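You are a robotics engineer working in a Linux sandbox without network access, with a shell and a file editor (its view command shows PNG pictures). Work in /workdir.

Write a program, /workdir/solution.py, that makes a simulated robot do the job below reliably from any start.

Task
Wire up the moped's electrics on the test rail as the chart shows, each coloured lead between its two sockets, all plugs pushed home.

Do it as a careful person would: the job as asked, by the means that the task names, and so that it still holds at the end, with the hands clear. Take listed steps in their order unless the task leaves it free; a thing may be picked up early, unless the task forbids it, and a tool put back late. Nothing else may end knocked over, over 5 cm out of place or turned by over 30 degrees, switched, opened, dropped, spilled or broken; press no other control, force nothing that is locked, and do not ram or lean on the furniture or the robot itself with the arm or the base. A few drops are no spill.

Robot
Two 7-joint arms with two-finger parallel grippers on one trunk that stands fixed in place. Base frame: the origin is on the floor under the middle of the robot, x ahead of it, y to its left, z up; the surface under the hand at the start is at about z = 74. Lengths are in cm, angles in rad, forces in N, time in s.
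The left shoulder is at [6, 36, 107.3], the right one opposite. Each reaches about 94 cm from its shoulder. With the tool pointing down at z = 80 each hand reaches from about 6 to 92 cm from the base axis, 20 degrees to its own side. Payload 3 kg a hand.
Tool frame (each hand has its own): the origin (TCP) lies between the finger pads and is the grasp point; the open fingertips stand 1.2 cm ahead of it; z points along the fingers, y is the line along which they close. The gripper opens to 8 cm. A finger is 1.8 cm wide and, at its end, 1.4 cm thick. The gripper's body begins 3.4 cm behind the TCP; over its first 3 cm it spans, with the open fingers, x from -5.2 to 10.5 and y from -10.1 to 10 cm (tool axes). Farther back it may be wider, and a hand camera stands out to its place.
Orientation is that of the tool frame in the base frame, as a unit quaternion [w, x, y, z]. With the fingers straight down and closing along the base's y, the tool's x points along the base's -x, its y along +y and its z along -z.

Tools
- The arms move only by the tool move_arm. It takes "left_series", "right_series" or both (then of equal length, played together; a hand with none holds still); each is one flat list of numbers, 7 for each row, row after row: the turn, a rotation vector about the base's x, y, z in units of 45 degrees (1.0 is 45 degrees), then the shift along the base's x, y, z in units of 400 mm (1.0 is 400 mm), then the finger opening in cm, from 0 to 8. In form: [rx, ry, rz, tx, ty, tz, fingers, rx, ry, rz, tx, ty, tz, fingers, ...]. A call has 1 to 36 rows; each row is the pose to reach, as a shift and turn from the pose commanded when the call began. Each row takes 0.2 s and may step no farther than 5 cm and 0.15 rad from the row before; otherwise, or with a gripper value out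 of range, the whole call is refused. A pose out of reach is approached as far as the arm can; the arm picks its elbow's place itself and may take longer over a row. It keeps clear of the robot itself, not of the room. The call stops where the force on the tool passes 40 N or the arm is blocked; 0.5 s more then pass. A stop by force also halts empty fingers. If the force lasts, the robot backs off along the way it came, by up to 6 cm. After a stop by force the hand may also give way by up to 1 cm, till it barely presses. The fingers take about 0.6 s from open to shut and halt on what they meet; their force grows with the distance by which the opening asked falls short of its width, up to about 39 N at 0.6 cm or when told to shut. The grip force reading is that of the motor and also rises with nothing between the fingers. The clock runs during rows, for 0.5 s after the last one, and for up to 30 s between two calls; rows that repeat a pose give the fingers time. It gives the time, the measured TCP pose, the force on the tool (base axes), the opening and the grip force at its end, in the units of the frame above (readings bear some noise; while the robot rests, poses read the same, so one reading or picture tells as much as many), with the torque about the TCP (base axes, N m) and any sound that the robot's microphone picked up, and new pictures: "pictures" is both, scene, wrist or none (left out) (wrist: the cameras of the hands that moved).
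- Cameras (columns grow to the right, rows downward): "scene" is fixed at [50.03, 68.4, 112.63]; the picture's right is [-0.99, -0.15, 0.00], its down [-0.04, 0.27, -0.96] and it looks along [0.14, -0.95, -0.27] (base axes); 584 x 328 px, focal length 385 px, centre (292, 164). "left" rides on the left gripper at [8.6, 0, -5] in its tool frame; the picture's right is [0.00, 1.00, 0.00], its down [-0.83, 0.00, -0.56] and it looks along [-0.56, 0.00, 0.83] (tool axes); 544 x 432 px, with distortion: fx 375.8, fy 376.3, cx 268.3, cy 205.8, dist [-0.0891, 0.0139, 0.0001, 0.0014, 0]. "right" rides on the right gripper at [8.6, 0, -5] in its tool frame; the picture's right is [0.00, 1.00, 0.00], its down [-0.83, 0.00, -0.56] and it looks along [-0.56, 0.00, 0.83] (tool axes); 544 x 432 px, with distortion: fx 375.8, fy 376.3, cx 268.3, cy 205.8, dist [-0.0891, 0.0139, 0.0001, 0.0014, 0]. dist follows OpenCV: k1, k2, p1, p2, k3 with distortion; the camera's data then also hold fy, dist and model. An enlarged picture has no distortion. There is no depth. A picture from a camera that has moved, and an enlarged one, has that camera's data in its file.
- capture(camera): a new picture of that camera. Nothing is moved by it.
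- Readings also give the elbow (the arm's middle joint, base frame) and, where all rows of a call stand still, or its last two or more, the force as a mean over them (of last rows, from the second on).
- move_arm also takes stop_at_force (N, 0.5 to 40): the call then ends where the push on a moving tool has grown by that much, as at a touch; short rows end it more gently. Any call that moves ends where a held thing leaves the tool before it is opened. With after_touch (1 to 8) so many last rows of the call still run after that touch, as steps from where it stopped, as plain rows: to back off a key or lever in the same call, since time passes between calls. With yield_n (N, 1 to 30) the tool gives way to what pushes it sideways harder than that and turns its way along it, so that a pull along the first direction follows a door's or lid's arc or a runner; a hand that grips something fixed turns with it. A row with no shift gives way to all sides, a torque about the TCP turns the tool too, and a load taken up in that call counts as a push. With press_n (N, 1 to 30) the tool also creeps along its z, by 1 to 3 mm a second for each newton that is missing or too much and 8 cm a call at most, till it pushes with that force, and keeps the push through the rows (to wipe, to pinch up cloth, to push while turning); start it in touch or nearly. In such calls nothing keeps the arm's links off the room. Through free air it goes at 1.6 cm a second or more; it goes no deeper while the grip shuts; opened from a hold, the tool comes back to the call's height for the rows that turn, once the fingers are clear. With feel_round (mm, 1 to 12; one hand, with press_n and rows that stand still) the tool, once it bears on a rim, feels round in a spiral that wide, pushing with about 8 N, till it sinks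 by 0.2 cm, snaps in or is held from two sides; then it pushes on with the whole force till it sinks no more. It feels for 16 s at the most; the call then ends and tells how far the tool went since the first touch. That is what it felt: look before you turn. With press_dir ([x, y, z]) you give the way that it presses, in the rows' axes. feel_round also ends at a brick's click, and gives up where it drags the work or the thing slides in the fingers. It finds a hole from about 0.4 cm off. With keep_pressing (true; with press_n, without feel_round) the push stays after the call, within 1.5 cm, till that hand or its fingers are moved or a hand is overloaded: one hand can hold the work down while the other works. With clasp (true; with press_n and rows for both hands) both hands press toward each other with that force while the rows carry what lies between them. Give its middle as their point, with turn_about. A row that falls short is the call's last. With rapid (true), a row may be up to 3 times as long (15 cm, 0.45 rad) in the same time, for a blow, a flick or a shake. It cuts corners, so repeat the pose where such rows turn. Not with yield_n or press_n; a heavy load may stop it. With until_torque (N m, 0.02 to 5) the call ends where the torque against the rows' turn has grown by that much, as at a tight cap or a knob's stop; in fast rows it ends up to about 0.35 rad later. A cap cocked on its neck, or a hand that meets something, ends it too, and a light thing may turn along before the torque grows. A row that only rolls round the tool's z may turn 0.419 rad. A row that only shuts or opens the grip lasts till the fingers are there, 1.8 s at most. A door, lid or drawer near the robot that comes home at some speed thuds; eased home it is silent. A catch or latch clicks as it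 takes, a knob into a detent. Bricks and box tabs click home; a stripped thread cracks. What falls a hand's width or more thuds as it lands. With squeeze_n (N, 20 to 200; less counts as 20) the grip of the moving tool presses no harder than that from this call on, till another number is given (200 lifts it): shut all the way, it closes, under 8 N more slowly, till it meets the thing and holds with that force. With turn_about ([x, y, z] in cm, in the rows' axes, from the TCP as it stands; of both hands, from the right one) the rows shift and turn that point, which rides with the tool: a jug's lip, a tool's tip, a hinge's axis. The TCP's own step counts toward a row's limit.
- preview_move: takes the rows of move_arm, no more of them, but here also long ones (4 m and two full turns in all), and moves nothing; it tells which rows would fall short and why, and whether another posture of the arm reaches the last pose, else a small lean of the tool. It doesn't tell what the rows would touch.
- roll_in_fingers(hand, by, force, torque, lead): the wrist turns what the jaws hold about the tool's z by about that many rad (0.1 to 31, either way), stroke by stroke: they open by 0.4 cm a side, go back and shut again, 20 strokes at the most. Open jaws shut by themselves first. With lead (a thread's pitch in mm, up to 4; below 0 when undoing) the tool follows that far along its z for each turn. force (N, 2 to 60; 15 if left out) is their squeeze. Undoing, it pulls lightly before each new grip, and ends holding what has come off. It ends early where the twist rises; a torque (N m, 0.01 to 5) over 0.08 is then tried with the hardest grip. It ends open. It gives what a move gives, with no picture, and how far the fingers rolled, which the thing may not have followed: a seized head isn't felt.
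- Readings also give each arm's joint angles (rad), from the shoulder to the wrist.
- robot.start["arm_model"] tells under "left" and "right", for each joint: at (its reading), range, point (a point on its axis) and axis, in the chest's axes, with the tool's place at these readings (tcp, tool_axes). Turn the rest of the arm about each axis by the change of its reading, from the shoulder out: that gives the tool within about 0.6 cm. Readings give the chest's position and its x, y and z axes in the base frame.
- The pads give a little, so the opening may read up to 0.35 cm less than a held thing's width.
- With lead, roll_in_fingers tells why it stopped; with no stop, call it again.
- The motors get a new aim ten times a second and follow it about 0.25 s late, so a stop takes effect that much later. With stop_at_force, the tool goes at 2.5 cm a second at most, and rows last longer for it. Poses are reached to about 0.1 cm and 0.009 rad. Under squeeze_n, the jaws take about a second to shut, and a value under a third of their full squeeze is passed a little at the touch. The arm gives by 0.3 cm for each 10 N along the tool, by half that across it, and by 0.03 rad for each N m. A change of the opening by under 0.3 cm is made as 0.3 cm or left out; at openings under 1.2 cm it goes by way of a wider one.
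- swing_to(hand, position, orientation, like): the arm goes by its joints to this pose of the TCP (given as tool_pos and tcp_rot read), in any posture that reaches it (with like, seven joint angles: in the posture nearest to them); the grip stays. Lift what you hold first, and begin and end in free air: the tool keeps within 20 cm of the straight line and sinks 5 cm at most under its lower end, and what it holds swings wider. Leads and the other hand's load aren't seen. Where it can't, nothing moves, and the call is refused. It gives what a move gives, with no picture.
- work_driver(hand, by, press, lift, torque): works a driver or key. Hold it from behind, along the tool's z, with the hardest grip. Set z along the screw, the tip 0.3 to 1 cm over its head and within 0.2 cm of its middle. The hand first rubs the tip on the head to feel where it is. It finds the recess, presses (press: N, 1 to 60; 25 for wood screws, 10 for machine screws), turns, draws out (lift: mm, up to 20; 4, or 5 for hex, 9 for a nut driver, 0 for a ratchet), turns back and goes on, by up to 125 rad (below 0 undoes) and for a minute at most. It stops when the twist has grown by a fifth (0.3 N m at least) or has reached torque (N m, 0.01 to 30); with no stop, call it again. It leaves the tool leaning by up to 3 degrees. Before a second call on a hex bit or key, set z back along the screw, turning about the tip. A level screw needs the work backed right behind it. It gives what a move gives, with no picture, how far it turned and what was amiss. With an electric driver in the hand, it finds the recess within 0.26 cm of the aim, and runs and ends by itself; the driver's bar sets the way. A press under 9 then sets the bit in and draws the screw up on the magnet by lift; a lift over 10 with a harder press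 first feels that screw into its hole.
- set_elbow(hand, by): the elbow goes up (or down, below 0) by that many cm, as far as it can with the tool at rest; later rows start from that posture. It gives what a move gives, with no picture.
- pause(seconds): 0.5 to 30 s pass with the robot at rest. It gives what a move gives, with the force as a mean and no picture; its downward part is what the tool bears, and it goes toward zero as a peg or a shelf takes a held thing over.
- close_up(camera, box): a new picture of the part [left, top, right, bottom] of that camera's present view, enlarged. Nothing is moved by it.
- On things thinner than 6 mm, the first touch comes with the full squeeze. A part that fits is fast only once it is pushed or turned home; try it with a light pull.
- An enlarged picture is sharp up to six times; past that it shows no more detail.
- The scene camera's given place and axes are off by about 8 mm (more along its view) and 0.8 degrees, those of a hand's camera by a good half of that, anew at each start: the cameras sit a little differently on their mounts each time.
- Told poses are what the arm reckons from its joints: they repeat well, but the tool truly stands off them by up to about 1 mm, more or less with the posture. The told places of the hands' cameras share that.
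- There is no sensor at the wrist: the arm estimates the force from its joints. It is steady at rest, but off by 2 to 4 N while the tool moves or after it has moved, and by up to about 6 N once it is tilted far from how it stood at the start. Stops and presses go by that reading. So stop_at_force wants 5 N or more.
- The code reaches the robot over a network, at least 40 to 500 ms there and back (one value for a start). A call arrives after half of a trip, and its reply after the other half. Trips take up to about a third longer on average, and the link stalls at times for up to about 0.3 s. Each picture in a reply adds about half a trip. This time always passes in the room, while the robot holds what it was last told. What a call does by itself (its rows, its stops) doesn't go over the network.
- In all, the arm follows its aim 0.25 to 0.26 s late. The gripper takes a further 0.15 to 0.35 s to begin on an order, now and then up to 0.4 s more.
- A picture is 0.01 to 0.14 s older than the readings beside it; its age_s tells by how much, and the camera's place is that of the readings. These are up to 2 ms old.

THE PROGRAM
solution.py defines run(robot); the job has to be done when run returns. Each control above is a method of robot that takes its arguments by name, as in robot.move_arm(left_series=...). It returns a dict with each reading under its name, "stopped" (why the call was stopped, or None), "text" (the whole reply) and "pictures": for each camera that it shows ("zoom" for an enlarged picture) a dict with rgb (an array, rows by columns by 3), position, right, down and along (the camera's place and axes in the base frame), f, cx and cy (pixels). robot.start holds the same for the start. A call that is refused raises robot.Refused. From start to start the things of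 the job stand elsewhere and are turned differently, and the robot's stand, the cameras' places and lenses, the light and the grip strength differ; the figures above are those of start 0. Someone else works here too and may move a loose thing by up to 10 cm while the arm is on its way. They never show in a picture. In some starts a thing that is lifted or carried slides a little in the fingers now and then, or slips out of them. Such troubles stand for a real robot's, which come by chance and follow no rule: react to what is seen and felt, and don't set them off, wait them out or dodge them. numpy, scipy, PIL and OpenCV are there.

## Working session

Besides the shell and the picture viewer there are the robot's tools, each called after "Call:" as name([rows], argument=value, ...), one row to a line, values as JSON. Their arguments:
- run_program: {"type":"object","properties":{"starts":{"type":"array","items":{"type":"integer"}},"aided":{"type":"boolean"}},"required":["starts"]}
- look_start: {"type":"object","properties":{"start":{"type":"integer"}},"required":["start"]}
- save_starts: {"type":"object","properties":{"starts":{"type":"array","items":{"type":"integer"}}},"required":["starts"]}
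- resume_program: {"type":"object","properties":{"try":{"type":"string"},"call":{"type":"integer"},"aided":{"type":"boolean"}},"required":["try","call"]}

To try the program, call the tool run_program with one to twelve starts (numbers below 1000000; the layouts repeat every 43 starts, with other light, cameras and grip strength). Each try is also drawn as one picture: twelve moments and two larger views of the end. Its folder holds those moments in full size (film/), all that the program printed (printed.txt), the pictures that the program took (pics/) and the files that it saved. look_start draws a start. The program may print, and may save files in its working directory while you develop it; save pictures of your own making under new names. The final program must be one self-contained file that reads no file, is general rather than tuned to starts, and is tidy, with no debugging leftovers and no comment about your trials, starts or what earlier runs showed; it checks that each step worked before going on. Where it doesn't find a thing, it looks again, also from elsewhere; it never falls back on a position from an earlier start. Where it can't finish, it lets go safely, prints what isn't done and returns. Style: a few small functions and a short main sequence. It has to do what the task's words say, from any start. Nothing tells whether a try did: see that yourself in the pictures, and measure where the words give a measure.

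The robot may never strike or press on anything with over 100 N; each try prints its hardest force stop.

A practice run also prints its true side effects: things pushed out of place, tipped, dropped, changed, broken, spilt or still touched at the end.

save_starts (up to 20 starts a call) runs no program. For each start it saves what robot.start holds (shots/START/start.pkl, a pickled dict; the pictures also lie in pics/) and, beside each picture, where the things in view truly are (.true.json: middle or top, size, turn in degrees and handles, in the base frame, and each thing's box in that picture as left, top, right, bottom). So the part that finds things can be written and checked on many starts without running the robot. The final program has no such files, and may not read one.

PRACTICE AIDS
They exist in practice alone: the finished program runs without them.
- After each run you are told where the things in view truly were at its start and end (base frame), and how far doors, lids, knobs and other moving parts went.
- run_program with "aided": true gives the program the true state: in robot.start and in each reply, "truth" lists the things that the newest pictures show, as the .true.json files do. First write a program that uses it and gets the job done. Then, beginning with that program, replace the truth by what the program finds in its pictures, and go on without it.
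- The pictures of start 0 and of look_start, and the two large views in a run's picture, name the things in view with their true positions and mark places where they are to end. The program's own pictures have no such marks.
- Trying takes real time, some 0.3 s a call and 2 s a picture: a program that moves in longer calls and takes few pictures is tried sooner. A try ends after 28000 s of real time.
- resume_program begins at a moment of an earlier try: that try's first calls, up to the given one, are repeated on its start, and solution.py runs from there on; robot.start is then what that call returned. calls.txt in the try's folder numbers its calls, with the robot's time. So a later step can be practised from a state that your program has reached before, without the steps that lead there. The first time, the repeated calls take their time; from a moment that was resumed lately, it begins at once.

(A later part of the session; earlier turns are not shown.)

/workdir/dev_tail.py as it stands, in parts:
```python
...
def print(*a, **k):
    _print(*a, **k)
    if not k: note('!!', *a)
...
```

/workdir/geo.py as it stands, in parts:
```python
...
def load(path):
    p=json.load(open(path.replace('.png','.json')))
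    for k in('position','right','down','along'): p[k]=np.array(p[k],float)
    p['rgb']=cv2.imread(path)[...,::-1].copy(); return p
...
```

```bash
cd /workdir && sed -n 521,1040p solution.py
```

```text
        self.views, self.rail, self.filled = views, rail, filled
        self.shares = [colour_shares(view, rail) for view in views]
        self.out, self.left = np.mgrid[47.5:0.3:-CELL, -42:42:CELL]
        self.points = rail.place(self.out[..., None], self.left[..., None], TABLE_Z + 0.4)
        pixels = [view.pixels(self.points).astype(np.float32) for view in views]
        slants = np.array([np.where(view.shows(self.points, 8) & (at[..., 1] < FINGER_ROW),
                                    apart(self.points, view.eye), np.inf) for view, at in zip(views, pixels)])
        self.source = slants.argmin(0)
        self.plans = {colour: np.choose(self.source, [cv2.remap(shares[colour], at, None, cv2.INTER_LINEAR)
                                                      for shares, at in zip(self.shares, pixels)])
                      * np.isfinite(slants.min(0)) for colour in WIRING}
        self.masks = {colour: without_specks(plan > 0.25) for colour, plan in self.plans.items()}

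    def cells(self, points):
        rows = np.round((self.out[0, 0] - self.rail.out(points)) / CELL).astype(int)
        columns = np.round((self.rail.left(points) - self.left[0, 0]) / CELL).astype(int)
        return np.clip(rows, 0, self.out.shape[0] - 1), np.clip(columns, 0, self.out.shape[1] - 1)

    def free_sockets(self, colour):
        return [socket for socket in WIRING[colour] if socket not in self.filled]

    def anchors(self, colour):
        """The places of the sockets in which the lead is plugged."""
        return [self.rail.sockets[socket] for socket in WIRING[colour] if socket in self.filled]

    def shows_plug(self, socket):
        """Whether a plug of the right colour shows in this socket."""
        body = self.rail.sockets[socket] - np.outer([1.2, 1.7, 2.2], self.rail.inward) + 0.3 * UP
        source = self.source[self.cells(body[-1])]
        pixels = self.views[source].pixels(body).T[::-1]
        return map_coordinates(self.shares[source][COLOURS[socket]], pixels, order=1).min() > 0.25

    def others(self, colour):
        """Where the other leads are. Near the rail those in sockets hang above the bench, so they get a margin."""
        return np.any([mask | grown(mask, 0.8) & (self.out < 17) & (len(self.free_sockets(other)) < 2)
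                       for other, mask in self.masks.items() if other != colour], 0)

    def guesses(self, colour):
        """Rough poses of whatever has a plug's shape."""
        x, y = np.mgrid[-24:25, -24:25] * CELL
        yaws, scores = np.radians(np.arange(-180, 180, 12)), []
        for yaw in yaws:
            along, across = x * np.cos(yaw) + y * np.sin(yaw), np.abs(y * np.cos(yaw) - x * np.sin(yaw))
            areas = [(0.8, (np.abs(along) < 1.2) & (across < 0.55)),
                     (0.2, (np.abs(along + 2.3) < 0.5) & (across < 0.2)),
                     (-0.5, (np.abs(along) < 1.2) & (np.abs(across - 1.15) < 0.2)),
                     (-0.3, (np.abs(along - 2.4) < 0.4) & (across < 0.5))]
            kernel = sum(weight * area / area.sum() for weight, area in areas)
            scores.append(cv2.filter2D(self.plans[colour], -1, kernel, borderType=cv2.BORDER_CONSTANT))
        best, way = np.max(scores, 0), np.argmax(scores, 0)
        for anchor in self.anchors(colour):
            best[apart(self.points, anchor) < 2.8] = 0
        while best.max() > 0.4:
            cell = np.unravel_index(best.argmax(), best.shape)
            yield Plug(colour, at_height(self.points[cell], LYING_Z), self.rail.yaw + yaws[way[cell]])
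            best[apart(self.points, self.points[cell]) < 1.3] = 0

    def plugs(self, colour):
        """The lead's loose plugs, from left to right."""
        fits, kept = [], []
        for _, guess in zip(range(4), self.guesses(colour)):
            source = self.source[self.cells(guess.centre)]
            fits += [fit_lying_plug(self.views[source], self.shares[source], Plug(colour, guess.centre, yaw))
                     for yaw in (guess.yaw, guess.yaw + np.pi)]
        for plug in sorted(fits, key=lambda plug: -plug.match):
            if plug.match > 0.5 and all(apart(plug.centre, other.centre) > 1.2 for other in kept):
                kept.append(plug)
        return sorted(kept[:len(self.free_sockets(colour))], key=lambda plug: -self.rail.left(plug.centre))

    def clash(self, colour, others, point, yaw, opening, length):
        """The areas of other leads, and of its own under the fingers, where the open fingers come down at a point."""
        half_width = opening / 2 + FINGER_THICKNESS + 0.2
        along, across = np.mgrid[-length / 2:length / 2:0.1, -half_width:half_width:0.1].reshape(2, -1, 1)
        cells = self.cells(point + along * heading(yaw) + across * heading(yaw + np.pi / 2))
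        own = self.masks[colour][cells] & (np.abs(across[:, 0]) > opening / 2 + 0.1)
        return np.sum(others[cells]) * 0.1 ** 2, np.sum(own & ~others[cells]) * 0.1 ** 2

    def in_lane(self, colour, other):
        """Whether the lead lies where the other one will hang when it is plugged in."""
        high, low = self.rail.left(self.rail.sockets[WIRING[other]])
        lane = (self.out < LOOP_DEPTH + 1.5) & (self.left > low - 2) & (self.left < high + 2)
        return np.sum(self.masks[colour] & lane) * CELL ** 2 > 0.6

    def lies_on(self, colour, other):
        """Whether the lead crosses over the other one, which then shows in pieces."""
        under = self.masks[other]
        return pieces(under | grown(self.masks[colour] & grown(under, 0.8), 0.6) & grown(under, 0.8)) < pieces(under)

    def is_trapped(self, colour, other):
        """Whether the lead lies under the other one's loop, or would slide under it on the way to its own sockets."""
        mask = self.masks[colour]
        own, loop = [self.rail.left(self.rail.sockets[WIRING[lead]]).mean() for lead in (colour, other)]
        short = not np.any(mask & (self.out > LOOP_DEPTH))
        beyond = np.sum(mask & ((self.left - loop) * (own - loop) < 0)) > 0.5 * mask.sum()
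        return short and beyond or self.in_lane(colour, other) and self.lies_on(other, colour)

    def hems_in(self, colour, other):
        """Whether the lead crosses the other one and reaches farther out, so that the other would drag it along."""
        mask, inner = self.masks[colour], self.masks[other]
        return np.any(grown(mask, 0.45) & inner) and self.out[mask].max() > self.out[inner].max()

    def trace(self, colour, start):
        """The length of cable from this point to each cell of the lead."""
        mask = self.masks[colour]
        way = (grown(mask, 0.3) | grown(mask, 1.2) & self.others(colour)).astype(np.uint8)
        lengths, reached = np.full(mask.shape, np.inf), (apart(self.points, start) < 0.8).astype(np.uint8)
        for count in range(int(LEAD_LENGTH / CELL)):
            shape = cv2.MORPH_CROSS if count % 2 else cv2.MORPH_RECT
            reached = cv2.dilate(reached, cv2.getStructuringElement(shape, (3, 3))) & way
            lengths[(reached > 0) & mask & np.isinf(lengths)] = 0.8 + count * CELL
        return lengths

    def cable_at(self, colour, point):
        """The middle and the heading of the stretch of cable round this point, or None if it is no plain stretch."""
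        cable = self.points[self.masks[colour]]
        near = cable[apart(cable, point) < 1.4]
        if len(near) < 12:
            return None
        spreads, axes = np.linalg.eigh(np.cov(near[:, :2].T))
        if spreads[0] > 0.27 ** 2 or spreads[1] < 0.6 ** 2:
            return None
        return near.mean(0), wrap(2 * (np.arctan2(axes[1, 1], axes[0, 1]) - self.rail.yaw)) / 2 + self.rail.yaw

    def far_end(self, colour):
        """The end of the lead that lies farthest along it from the rail, for when no plug can be made out."""
        points = self.points[self.masks[colour]]
        if not len(points):
            raise Trouble(f"the {colour} lead was not seen")
        anchors = self.anchors(colour)
        start = points[(apart(points, anchors[0]) if anchors else self.rail.out(points)).argmin()]
        return points[np.nan_to_num(self.trace(colour, start)[self.masks[colour]], posinf=0).argmax()]

    def spots(self, colour, trail):
        """The places within easy reach to which the point of a lead that is trail cm from its end can be drawn."""
        spots = self.points[(self.out < 43.5) & (self.out > 12) & (np.abs(self.left) < 30)][::47]
        spots = spots[apart(spots[:, None], SHOULDERS).min(1) > LEAST_REACH]
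        for anchor in self.anchors(colour):
            strain = apart(spots, anchor) - (LEAD_LENGTH - 10 - trail)
            spots = spots[strain <= max(strain.min(), 0)]
        return spots

    def curls(self, colour, point, spots):
        """For each spot, whether the way there crosses the lead's own plugged-in half, which would curl it up."""
        crossed = np.zeros(len(spots), bool)
        for anchor in self.anchors(colour):
            half = grown(self.trace(colour, anchor - 2 * self.rail.inward) < LOOP_DEPTH - 6, 0.75)
            crossed |= half[self.cells(np.linspace(point, spots, 25))].any(0)
        return crossed

    def free_spot(self, colour, point, ends, trail):
        """Where to put this point of a lead, trail cm along it from these ends, so that they come to lie in the open.

        A short end rides along stiffly. A long one swings in behind the hand, and twists if it is pushed back.
        """
        spots, ends, limp = self.spots(colour, trail), np.array(ends)[:, None], np.clip((trail - 7) / 3, 0, 1)
        way = apart(spots, point)
        swung = limp * np.minimum(way / 40, 1)[:, None]
        behind = (ends - spots) * (trail / np.maximum(apart(ends, spots), trail + 0.1))[..., None]
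        landed = spots + swung * behind + (1 - swung) * (ends - point)
        staying = self.others(colour) | self.masks[colour] & (trail < LEAD_LENGTH / 3)
        crowd = cv2.GaussianBlur(staying.astype(np.float32), (0, 0), 2.5 / CELL)

        def crowd_between(first, last):
            return crowd[self.cells(np.linspace(first, last, 15))].mean(0)

        out_enough = LOOP_DEPTH + 7 if len(self.free_sockets(colour)) == 2 else 17
        aside = self.rail.left(landed) - self.rail.left(self.rail.sockets[WIRING[colour]]).mean()
        pushed_back = np.maximum(apart(ends, point) - apart(ends, spots), 0)
        cramped = np.maximum(EASY_REACH - apart(landed[..., None, :], SHOULDERS).min(2), 0)
        costs = 150 * crowd[self.cells(landed)] + 100 * crowd_between(landed, spots) + 0.15 * np.abs(aside) \
            + 2 * limp * pushed_back + 0.7 * cramped - 1.4 * np.minimum(self.rail.out(landed), out_enough)
        costs = costs.max(0) + (0.15 + 8 * crowd_between(point, spots)) * way + 12 * self.curls(colour, point, spots)
        return spots[np.argmin(costs + 1000 * (way < 0.6 * trail))]


def look_over(arms, filled, attempt):
    """Maps the bench, each hand its own half, from places that differ a little from one attempt to the next."""
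    rail, shift, views = arms[0].rail, 2.5 * np.sin(2.2 * attempt), []
    for arm, other in sorted([arms, arms[::-1]], key=lambda pair: pair[0].sign * pair[0].position[1]):
        if arm.strain > 1:
            arm.park()
        for out in (11, 26):
            views.append(arm.look_at(rail.place(out, 15 * arm.sign + shift, TABLE_Z), 43, rail.yaw, np.radians(-18)))
            if hangs_on_hand(views[-1], rail):
                other.park()
                arm.shed()
                raise Trouble(f"a lead hung on the {arm.side} hand")
    return Bench(views, rail, filled)


# ---------------------------------------------------------------- taking, towing and plugging in

def yaw_with_room(rail, point, yaw, tilt, leeway):
    """The heading nearest to yaw at which a hand at this point clears the rail and the plugs in it, or None."""
    for change in np.radians(np.arange(0, leeway + 1, 3)):
        trial = yaw - change * np.sign(wrap(yaw - rail.yaw))
        corners = point + hand_turn(trial, tilt).apply(HAND_CORNERS)
        if np.all(rail.out(corners) > np.where(corners[:, 2] < SOCKET_Z + 0.4, 3.6, 0.7)):
            return trial
    return None


def plan_grip(bench, plug, bold):
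    """The hand's heading and opening for this plug, or None. A bold grip may push the plug's own cable aside."""
    point = at_height(plug.at(-GRIP_BACK), GRIP_Z)
    yaw = yaw_with_room(bench.rail, point, plug.yaw, TILT, 21)
    if yaw is None:
        return None
    opening = OPENING + 2 * abs(np.sin(plug.yaw - yaw))
    foreign, own = bench.clash(plug.colour, bench.others(plug.colour), point, yaw, opening, 3.4)
    return (yaw, opening) if foreign + (0 if bold else own) < 0.05 else None


def plan_pinch(bench, colour, end, wanted, tried):
    """The freest untried place on the cable about wanted cm from this end: point, that length, heading, opening."""
    lengths, others, places = bench.trace(colour, end), bench.others(colour), []
    usable = (lengths > 3.5) & (lengths < wanted + 14) & (np.abs(bench.left) < 38)
    for point, length in zip(bench.points[usable][::5], lengths[usable][::5]):
        stretch = bench.cable_at(colour, point)
        yaw = stretch and yaw_with_room(bench.rail, at_height(stretch[0], PINCH_Z), stretch[1], 0, 36)
        if yaw is not None:
            point = at_height(stretch[0], PINCH_Z)
            for opening, finger_length, cost in [(OPENING, 3.4, 0), (1.4 + 2 * abs(np.sin(yaw - stretch[1])), 2.3, 2)]:
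                cost += 50 * sum(bench.clash(colour, others, point, yaw, opening, finger_length))
                cost += abs(length - wanted) + 15 * sum(apart(point, earlier) < 2 for earlier in tried)
                places.append((cost, point, length, yaw, opening))
    if not places:
        raise Trouble(f"no place to take the {colour} lead by")
    return min(places, key=lambda place: place[0])[1:]


def close_on(arm, point, turn, least, most, above=UP):
    """Comes down to the point and shuts the fingers on something of a width between least and most."""
    arm.travel(point + 4 * above, turn)
    if arm.move(point + 0.4 * above, step=0.6, stop_at_force=8):
        arm.move(point, step=0.1, stop_at_force=8)
    if arm.position[2] > point[2] + 0.25:
        raise Trouble("the fingers came down on something")
    arm.move(opening=0)
    if not least < arm.width < most:
        raise Trouble(f"the fingers shut to {arm.width:.2f} cm, which is not what they came for")


def lift(arm):
    """Lifts what the hand holds over the other leads; if it is caught, it is put back."""
    low = arm.aim
    if not arm.move(at_height(low, CARRY_Z), step=2, stop_at_force=12):
        arm.move(low + 0.3 * UP, step=1, stop_at_force=12)
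        raise Trouble("the lead was caught or slipped away as it was lifted")


def set_down(arm, spot, z):
    """Lays what the hand holds on the bench at this spot, or as near to it as it gets, and lets go."""
    origin = arm.aim
    if not arm.move(at_height(spot, CARRY_Z), step=2, stop_at_force=12):
        arm.move(arm.aim + at_most(origin - arm.aim, 4), step=2, stop_at_force=12)
    arm.move(at_height(arm.aim, z + 0.4), step=1, stop_at_force=8)
    arm.let_go()


def tow(arms, bench, colour, in_way, attempt, tried):
    """Draws a lead to free ground: by its middle, or by one end if the other is beside that or plugged in."""
    rail, loose = bench.rail, len(bench.free_sockets(colour)) == 2
    ends = sorted([plug.centre for plug in bench.plugs(colour)] or [bench.far_end(colour)], key=rail.out)
    whole = loose and (in_way or len(ends) < 2 or apart(*ends) > 4)
    wanted = (LEAD_LENGTH / 2, LEAD_LENGTH / 2, 6, 13) if whole else (5, 5, 9, 13)
    point, trail, yaw, opening = plan_pinch(bench, colour, ends[0], wanted[attempt % 4], tried)
    tried.append(point)
    spot, turn = bench.free_spot(colour, point, ends if trail > 16 else ends[:1], trail), hand_turn(yaw, 0)
    arm = arm_for(arms, [(point, turn), (at_height(spot, PINCH_Z), turn)]) or arm_for(arms, [(point, turn)])
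    if arm is None:
        raise Trouble(f"neither hand reaches the {colour} lead")
    arm.travel(at_height(point, SAFE_Z), turn, opening)
    arm.travel(point + 7 * UP)
    stretch = Bench([arm.look()], arm.rail, bench.filled).cable_at(colour, point)
    if stretch is None:
        raise Trouble(f"the {colour} lead is not where it was")
    close_on(arm, at_height(stretch[0], PINCH_Z), turn, 0.08, 0.7)
    away = at_height(point - ends[0], 0) / apart(point, ends[0])
    away -= max(away @ rail.inward, 0) * rail.inward
    arm.travel(arm.aim + np.clip(43 - rail.out(point), 0, 4) * away + 2 * UP, stop_at_force=12)
    if not loose:
        lift(arm)
    set_down(arm, spot, PINCH_Z)


def home_pose(rail, socket):
    """Where the TCP is when a plug that sits as it was taken is home in this socket."""
    position = rail.sockets[socket] - (BODY_HALF + GRIP_BACK) * rail.inward + (GRIP_Z - LYING_Z) * UP
    return position, hand_turn(rail.yaw, TILT)


def pick(arm, plug, yaw, opening):
    """Has a last look at the plug from close by, takes it and lifts it."""
    turn = hand_turn(yaw, TILT)
    above = at_height(plug.at(-GRIP_BACK), GRIP_Z) - turn.apply([0, 0, 7])
    arm.travel(at_height(above, SAFE_Z), turn, opening)
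    arm.travel(above)
    view = arm.look()
    near = fit_lying_plug(view, colour_shares(view, arm.rail), plug)
    if near.match < 0.55 or apart(near.centre, plug.centre) > 0.9 or abs(wrap(near.yaw - plug.yaw)) > 0.35:
        raise Trouble(f"the {plug.colour} plug is not where it was")
    close_on(arm, at_height(near.centre - GRIP_BACK * heading(yaw), GRIP_Z), turn, 0.95, 1.36)
    lift(arm)


def carry(arm, socket):
    """Brings the held plug over the other leads to the front of its socket; stops if its lead is caught."""
    rail, (home, turn) = arm.rail, home_pose(arm.rail, socket)
    waypoint = rail.place(np.clip(rail.out(arm.aim), 12, 20), rail.left(home), CARRY_Z)
    arm.travel(waypoint, turn, step=2, slack=10, stop_at_force=16)
    for higher in (6, 12):
        if arm.reaches([(waypoint, turn), (home + 1.5 * rail.inward, turn)]):
            break
        arm.travel(waypoint + higher * UP, turn, step=2, slack=10)
        arm.swing(waypoint + higher * UP, turn)
    arm.travel(at_height(home - 2.6 * rail.inward, CARRY_Z), turn, step=2, stop_at_force=16)


def sight(arm, colour, socket):
    """The pose in which the held plug would be home. Each of its rims is viewed against the rail's black face."""
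    rail, (nominal, turn) = arm.rail, home_pose(arm.rail, socket)
    usual = (GRIP_BACK - BODY_HALF) * rail.inward + (LYING_Z - GRIP_Z) * UP
    arm.travel(nominal - 2.6 * rail.inward - 1.1 * UP, turn, step=1.5)
    rear, match = find_rear(arm.look(FINGER_BOX), rail, arm.position + usual)
    to_rear = rear - arm.position
    arm.travel(arm.aim - 0.9 * UP)
    view = arm.look(FINGER_BOX)
    to_front = find_front(view, rail, arm.position + to_rear) - arm.position
    pitch = np.arcsin((to_front - to_rear)[2] / (2 * BODY_HALF))
    if match < 0.7 or np.degrees(pitch) > 6 or (to_front + to_rear)[2] / 2 < usual[2] - 0.55:
        raise Trouble(f"the {colour} plug sits badly in the fingers")
    level = Rotation.from_rotvec(pitch * rail.leftward)
    return find_hole(view, rail, socket, np.arange(-125, -54, 7)) - level.apply(to_front), level * turn


def insert(arm, colour, socket):
    """Lines the held plug up with the socket and pushes it in; if the pin stands on the ring, it aims anew."""
    inward = arm.rail.inward
    for higher in (0.04, 0.18, -0.1):
        home, turn = sight(arm, colour, socket)
        arm.travel(home + higher * UP - (PIN_LENGTH + 0.5) * inward, turn, step=1)
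        arm.move(home + higher * UP, step=0.3, stop_at_force=12)
        entered = (home - arm.position) @ inward < PIN_LENGTH - 0.45
        if arm.press() or entered:
            return
        arm.move(home - 2.6 * inward, step=0.6)
    raise Trouble(f"the {colour} plug did not go into {SOCKETS[socket]}")


def release(arm):
    """Lets go of a plug in its socket and draws back along the fingers."""
    arm.move(opening=OPENING)
    arm.travel(arm.aim - arm.aim_turn.apply([0, 0, 6]), stop_at_force=14)


def deliver(arm, bench, colour, socket):
    """Leaves the held plug in its socket; if that fails, lays it down again."""
    try:
        carry(arm, socket)
        insert(arm, colour, socket)
    except Trouble:
        if arm.width > 0.1 and arm.move(at_height(arm.aim, CARRY_Z), stop_at_force=12):
            set_down(arm, bench.free_spot(colour, arm.position, [arm.position], 0), GRIP_Z)
        raise
    bench.filled.add(socket)
    release(arm)


def make_sure(arm, bench, socket):
    """Looks whether the plug is home. If it is not, it is pressed again, and failing that put in anew."""
    rail, colour = arm.rail, COLOURS[socket]
    for attempt in range(5):
        view = arm.look_at(rail.sockets[socket] - BODY_HALF * rail.inward, 18, rail.yaw, 0, MIDDLE_BOX)
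        if not view.shows(rail.sockets[socket], 100):
            raise Trouble(f"the {arm.side} camera did not get to {SOCKETS[socket]}")
        gap = find_gap(view, rail, colour, socket)
        if gap is None:
            bench.filled.discard(socket)
            raise Trouble(f"the {colour} plug is not in {SOCKETS[socket]}")
        if gap < HOME_GAP + 0.04 * (attempt > 0):
            return
        home, turn = home_pose(rail, socket)
        arm.travel(arm.aim - 4 * rail.inward)
        close_on(arm, home - gap * rail.inward - 0.4 * UP, turn, 0.95, 1.36, above=-turn.apply(UP))
        if attempt % 2 == 0 and gap < PIN_LENGTH - 0.3:
            arm.travel(arm.aim - np.clip(0.9 - gap, 0, 0.5) * rail.inward, step=0.3)
            arm.press()
            release(arm)
        else:
            arm.travel(arm.aim - (2.6 - gap) * rail.inward, step=0.3)
            bench.filled.discard(socket)
            deliver(arm, bench, colour, socket)
    raise Trouble(f"the {colour} plug was not seen home in {SOCKETS[socket]}")


def plug_in(arms, bench, plug, socket, bold):
    """Takes this plug to its socket; tells whether it could be taken as it lies."""
    grip, (home, turn) = plan_grip(bench, plug, bold), home_pose(bench.rail, socket)
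    arm = grip and arm_for(arms, [(at_height(plug.centre, z), hand_turn(grip[0], TILT)) for z in (SAFE_Z, GRIP_Z)]
                           + [(home + 1.5 * bench.rail.inward, turn)])
    if arm is None:
        return False
    pick(arm, plug, *grip)
    deliver(arm, bench, plug.colour, socket)
    make_sure(arm, bench, socket)
    return True


# ---------------------------------------------------------------- the job

class Record:
    """For each lead: how often and where it was towed, and how many steps and grabs it took since it last got on."""

    def __init__(self):
        self.tows, self.steps, self.grabs = Counter(), Counter(), Counter()
        self.pinched = {colour: [] for colour in WIRING}


def next_lead(bench, record):
    """The lead to go on with, and whether it is only to be towed out of the way."""
    loose = [colour for colour in WIRING if len(bench.free_sockets(colour)) == 2]
    begun = [colour for colour in WIRING if len(bench.free_sockets(colour)) == 1]
    untowed, movable = [[colour for colour in loose if record.tows[colour] < most] for most in (1, 3)]

    def in_way(colour):
        return [other for other in movable if other != colour and colour in loose
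                and (bench.in_lane(other, colour) or other in untowed and bench.lies_on(other, colour))]

    def outermost(colour):
        outer = [other for other in untowed if bench.hems_in(other, colour)]
        return outermost(outer[0]) if outer else colour

    colour = min(begun + loose, key=lambda colour: (record.steps[colour] // 5, len(in_way(colour))))
    if in_way(colour):
        return outermost(in_way(colour)[0]), True
    return colour, colour in movable and any(bench.is_trapped(colour, other) for other in WIRING if other not in loose)


def next_plugs(bench, colour, towed):
    """The plugs to try, with their sockets. Of two, the one ahead goes first, so that the other stays uncovered."""
    plugs, sockets = bench.plugs(colour), bench.free_sockets(colour)
    if len(plugs) < (1 if towed else len(sockets)):
        return []
    rail = bench.rail
    order = 1 if rail.left(rail.sockets[sockets]).mean() > np.mean([rail.left(plug.centre) for plug in plugs]) else -1
    return list(zip(plugs[::order], sockets[::order]))[:2 if towed else 1]


def take_step(arms, bench, record):
    """Puts one plug in. If its lead is in the way, lies badly or has failed twice running, tows that instead."""
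    colour, tow_only = next_lead(bench, record)
    record.steps[colour] += 1
    record.grabs[colour] += 1
    choices = [] if tow_only or record.grabs[colour] > 2 else next_plugs(bench, colour, record.tows[colour])
    if any(plug_in(arms, bench, plug, socket, bold=record.steps[colour] > 2) for plug, socket in choices):
        record.steps[colour] = record.grabs[colour] = 0
        return
    record.tows[colour] += 1
    record.grabs[colour] = 0
    tow(arms, bench, colour, tow_only, record.tows[colour] - 1, record.pinched[colour])
    record.steps[colour] -= tow_only


def check(arms, bench, sockets):
    """Makes sure of the plugs in these sockets; gives the sockets whose plugs are home."""
    home = set()
    for socket in sorted(sockets):
        arm, other = arms if socket < len(SOCKETS) / 2 else arms[::-1]
        with going_on(arms):
            other.park()
            make_sure(arm, bench, socket)
            home.add(socket)
    return home


@contextmanager
def going_on(arms):
    """After a setback the hands let go and rise, and the work goes on."""
    try:
        yield
    except (Trouble, arms[0].robot.Refused) as trouble:
        print("Setback:", trouble)
        for arm in arms:
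            arm.let_go()


def wire_up(arms):
    """Works until all plugs have been seen home or the steps are used up; gives the sockets that are done."""
    filled, record = set(), Record()
    for step in range(MOST_STEPS):
        with going_on(arms):
            bench = look_over(arms, filled, step)
            doubtful = {socket for socket in COLOURS if bench.shows_plug(socket) != (socket in filled)}
            filled.update(doubtful)
            check(arms, bench, doubtful)
            if len(filled) < len(SOCKETS):
                take_step(arms, bench, record)
            if len(filled) == len(SOCKETS) and len(check(arms, bench, filled)) == len(SOCKETS):
                return filled
    return check(arms, bench, filled) if filled else filled


def run(robot):
    left, right = arms = [Arm(robot, "left"), Arm(robot, "right")]
    home = set()
    with going_on(arms):
        right.park()
        rail = find_rail(left)
        survey(left, rail)
        left.park()
        survey(right, rail)
        home = wire_up(arms)
    for arm in arms:
        with going_on(arms):
            arm.park()
    missing = [name for socket, name in enumerate(SOCKETS) if socket not in home]
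    print("Not done: no plug was seen home in " + ", ".join(missing) if missing else "All ten plugs are home.")
```

```bash
cd /workdir && ls runs/034_start2001 | head; wc -l runs/034_start2001/calls.txt; sed -n 440,520p runs/034_start2001/calls.txt | cut -c1-220
```

```text
calls.txt
film
film.png
pics
printed.txt
solution.py
751 runs/034_start2001/calls.txt
440 686.7 s close_up
441 687.8 s move_arm
442 687.8 s close_up
443 689.6 s move_arm
444 689.7 s close_up
445 690.9 s move_arm
446 690.9 s close_up
447 692.8 s move_arm
448 692.8 s close_up
449 694.0 s move_arm
450 696.4 s move_arm
451 701.3 s move_arm
452 704.5 s move_arm
453 704.5 s close_up
454 705.7 s move_arm
455 705.8 s close_up
456 706.8 s move_arm
457 706.9 s close_up
458 707.9 s move_arm
459 708.0 s close_up
460 709.1 s move_arm
461 709.1 s close_up
462 711.2 s move_arm
463 711.3 s capture
464 713.5 s move_arm
465 713.5 s capture
466 717.3 s move_arm
467 717.4 s capture
468 719.6 s move_arm
469 719.7 s capture
470 721.9 s move_arm
471 724.4 s move_arm
472 724.5 s close_up
473 725.5 s move_arm
474 725.6 s close_up
475 726.6 s move_arm
476 726.7 s close_up
477 728.9 s move_arm
478 728.9 s close_up
479 729.9 s move_arm
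480 730.0 s close_up
481 731.0 s move_arm
482 733.4 s move_arm
483 738.2 s move_arm
484 742.1 s move_arm
485 742.2 s close_up
486 744.0 s move_arm
487 744.0 s close_up
488 745.2 s move_arm
489 745.3 s close_up
490 746.5 s move_arm
491 746.6 s close_up
492 747.6 s move_arm
493 747.7 s close_up
494 750.5 s move_arm
495 750.6 s capture
496 752.0 s move_arm
497 752.1 s capture
498 755.9 s move_arm
499 755.9 s capture
500 758.1 s move_arm
501 758.2 s capture
502 760.0 s move_arm
503 763.3 s move_arm
504 763.4 s close_up
505 765.2 s move_arm
506 765.2 s close_up
507 766.3 s move_arm
508 766.4 s close_up
509 767.4 s move_arm
510 767.5 s close_up
511 769.2 s move_arm
512 769.2 s close_up
513 770.5 s move_arm
514 772.8 s move_arm
515 777.8 s move_arm
516 781.7 s move_arm
517 781.8 s close_up
518 783.6 s move_arm
519 783.7 s close_up
520 784.7 s move_arm
```

```bash
cd /workdir && ls src; cat build.sh; cat ed.py; cat endsheet.py; ls runs/034_start2001/pics | tail -8
```

```text
00_head.py
10_view.py
20_arm.py
30_rail.py
35_survey.py
40_plugs.py
50_bench.py
60_steps.py
70_main.py
#!/bin/sh
cd /workdir; cat src/*.py > prog.py; if [ "$1" = final ]; then cp prog.py solution.py; else cat prog.py dev_tail.py > solution.py; fi; python3 -c "import solution"
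def sub(f,a,b):
    s=open('/workdir/src/'+f).read(); assert s.count(a)==1,(s.count(a),a); open('/workdir/src/'+f,'w').write(s.replace(a,b))
def cut(f,a,b,new):
    s=open('/workdir/src/'+f).read(); i=s.index(a); j=s.index(b,i+1) if b else len(s); open('/workdir/src/'+f,'w').write(s[:i]+new+s[j:])
import sys,glob,cv2,numpy as np
rows=[]
for r in sys.argv[1:]:
    d=glob.glob(f'runs/{r}')[0]
    fs=sorted(glob.glob(d+'/pics/*_zoom.png'),key=lambda f:int(f.split('/')[-1].split('_')[0]))[-10:]
    ims=[]
    for f in fs:
        im=cv2.imread(f); h,w=im.shape[:2]
        im=im[int(h*.12):int(h*.80),int(w*.36):int(w*.64)]
        im=cv2.resize(im,(128,int(128*im.shape[0]/im.shape[1])),interpolation=cv2.INTER_AREA)
        ims.append(im)
    row=np.hstack(ims)
    row=np.clip(row.astype(float)*(80/max(row.mean(),1)),0,255).astype(np.uint8)
    cv2.putText(row,d.split('start')[-1],(2,12),0,0.45,(0,255,255),1)
    rows.append(row)
cv2.imwrite('tmp/endsheet.png',np.vstack(rows))
800_zoom.json
800_zoom.png
802_zoom.json
802_zoom.png
804_zoom.json
804_zoom.png
806_zoom.json
806_zoom.png
```

```bash
cd /workdir && python3 - <<'E'
import glob,json,numpy as np
fs=sorted(glob.glob('runs/034_start2001/pics/*_zoom.json'),key=lambda f:int(f.split('/')[-1].split('_')[0]))
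for f in fs[-32:]:
    j=json.load(open(f))
    if f==fs[-32]: print(j.keys())
    p=j.get('position') or j.get('camera',{}).get('position')
    print(f.split('/')[-1],np.round(p,1),np.round(j.get('along'),2))
E
python3 endsheet.py 034_start2000 034_start2001 034_start2002 034_start2003 034_start2004 034_start2005 && cp tmp/endsheet.png tmp/endsheet_a.png && python3 endsheet.py 034_start2006 034_start2007 034_start2008 034_start2009 034_start2010 034_start2011 && cp tmp/endsheet.png tmp/endsheet_b.png
```

```text
dict_keys(['position', 'right', 'down', 'along', 'f', 'cx', 'cy', 'age_s'])
707_zoom.json [ 68.  -28.3  93. ] [ 0.56  0.   -0.83]
709_zoom.json [ 68.1 -33.4  93. ] [ 0.56  0.   -0.83]
720_zoom.json [68.3 13.4 92.9] [ 0.56 -0.   -0.83]
722_zoom.json [68.3  8.1 93. ] [ 0.56 -0.   -0.83]
724_zoom.json [68.3  2.8 92.9] [ 0.56  0.   -0.83]
726_zoom.json [68.2 -2.3 93. ] [ 0.56  0.   -0.83]
728_zoom.json [68.2 -3.3 93. ] [ 0.56 -0.   -0.83]
733_zoom.json [ 68.1 -12.6  93. ] [ 0.56 -0.   -0.83]
735_zoom.json [ 68.  -17.9  93. ] [ 0.56  0.   -0.83]
737_zoom.json [ 68.1 -23.   93. ] [ 0.56  0.   -0.83]
740_zoom.json [ 68.1 -28.2  92.9] [ 0.56  0.   -0.83]
742_zoom.json [ 68.1 -33.5  93. ] [ 0.56 -0.   -0.83]
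753_zoom.json [68.3 13.4 93. ] [ 0.56 -0.   -0.83]
755_zoom.json [68.1  8.2 93. ] [ 0.57  0.   -0.82]
757_zoom.json [68.3  2.9 92.9] [ 0.57  0.   -0.82]
759_zoom.json [68.3 -2.2 92.9] [ 0.56  0.   -0.83]
761_zoom.json [68.1 -3.2 92.9] [ 0.56 -0.   -0.83]
766_zoom.json [ 68.1 -12.6  93. ] [ 0.56  0.   -0.83]
768_zoom.json [ 68.1 -17.7  93. ] [ 0.56 -0.   -0.83]
770_zoom.json [ 68.1 -23.   93. ] [ 0.56 -0.   -0.83]
772_zoom.json [ 68.1 -28.2  93. ] [ 0.56 -0.   -0.83]
774_zoom.json [ 68.1 -33.4  93. ] [ 0.56  0.   -0.83]
786_zoom.json [68.3 13.3 93. ] [ 0.56 -0.   -0.83]
788_zoom.json [68.3  8.1 93.1] [ 0.56 -0.   -0.83]
790_zoom.json [68.3  3.1 93. ] [ 0.56 -0.   -0.83]
792_zoom.json [68.2 -2.2 92.9] [ 0.56 -0.   -0.83]
794_zoom.json [68.1 -3.3 92.9] [ 0.56 -0.   -0.83]
798_zoom.json [ 68.  -12.6  93. ] [ 0.56  0.   -0.83]
800_zoom.json [ 68.1 -17.8  92.9] [ 0.56  0.   -0.83]
802_zoom.json [ 68.1 -23.   93. ] [ 0.56 -0.   -0.83]
804_zoom.json [ 68.  -28.2  93. ] [ 0.56 -0.   -0.83]
806_zoom.json [ 68.  -33.4  93. ] [ 0.56 -0.   -0.83]
```

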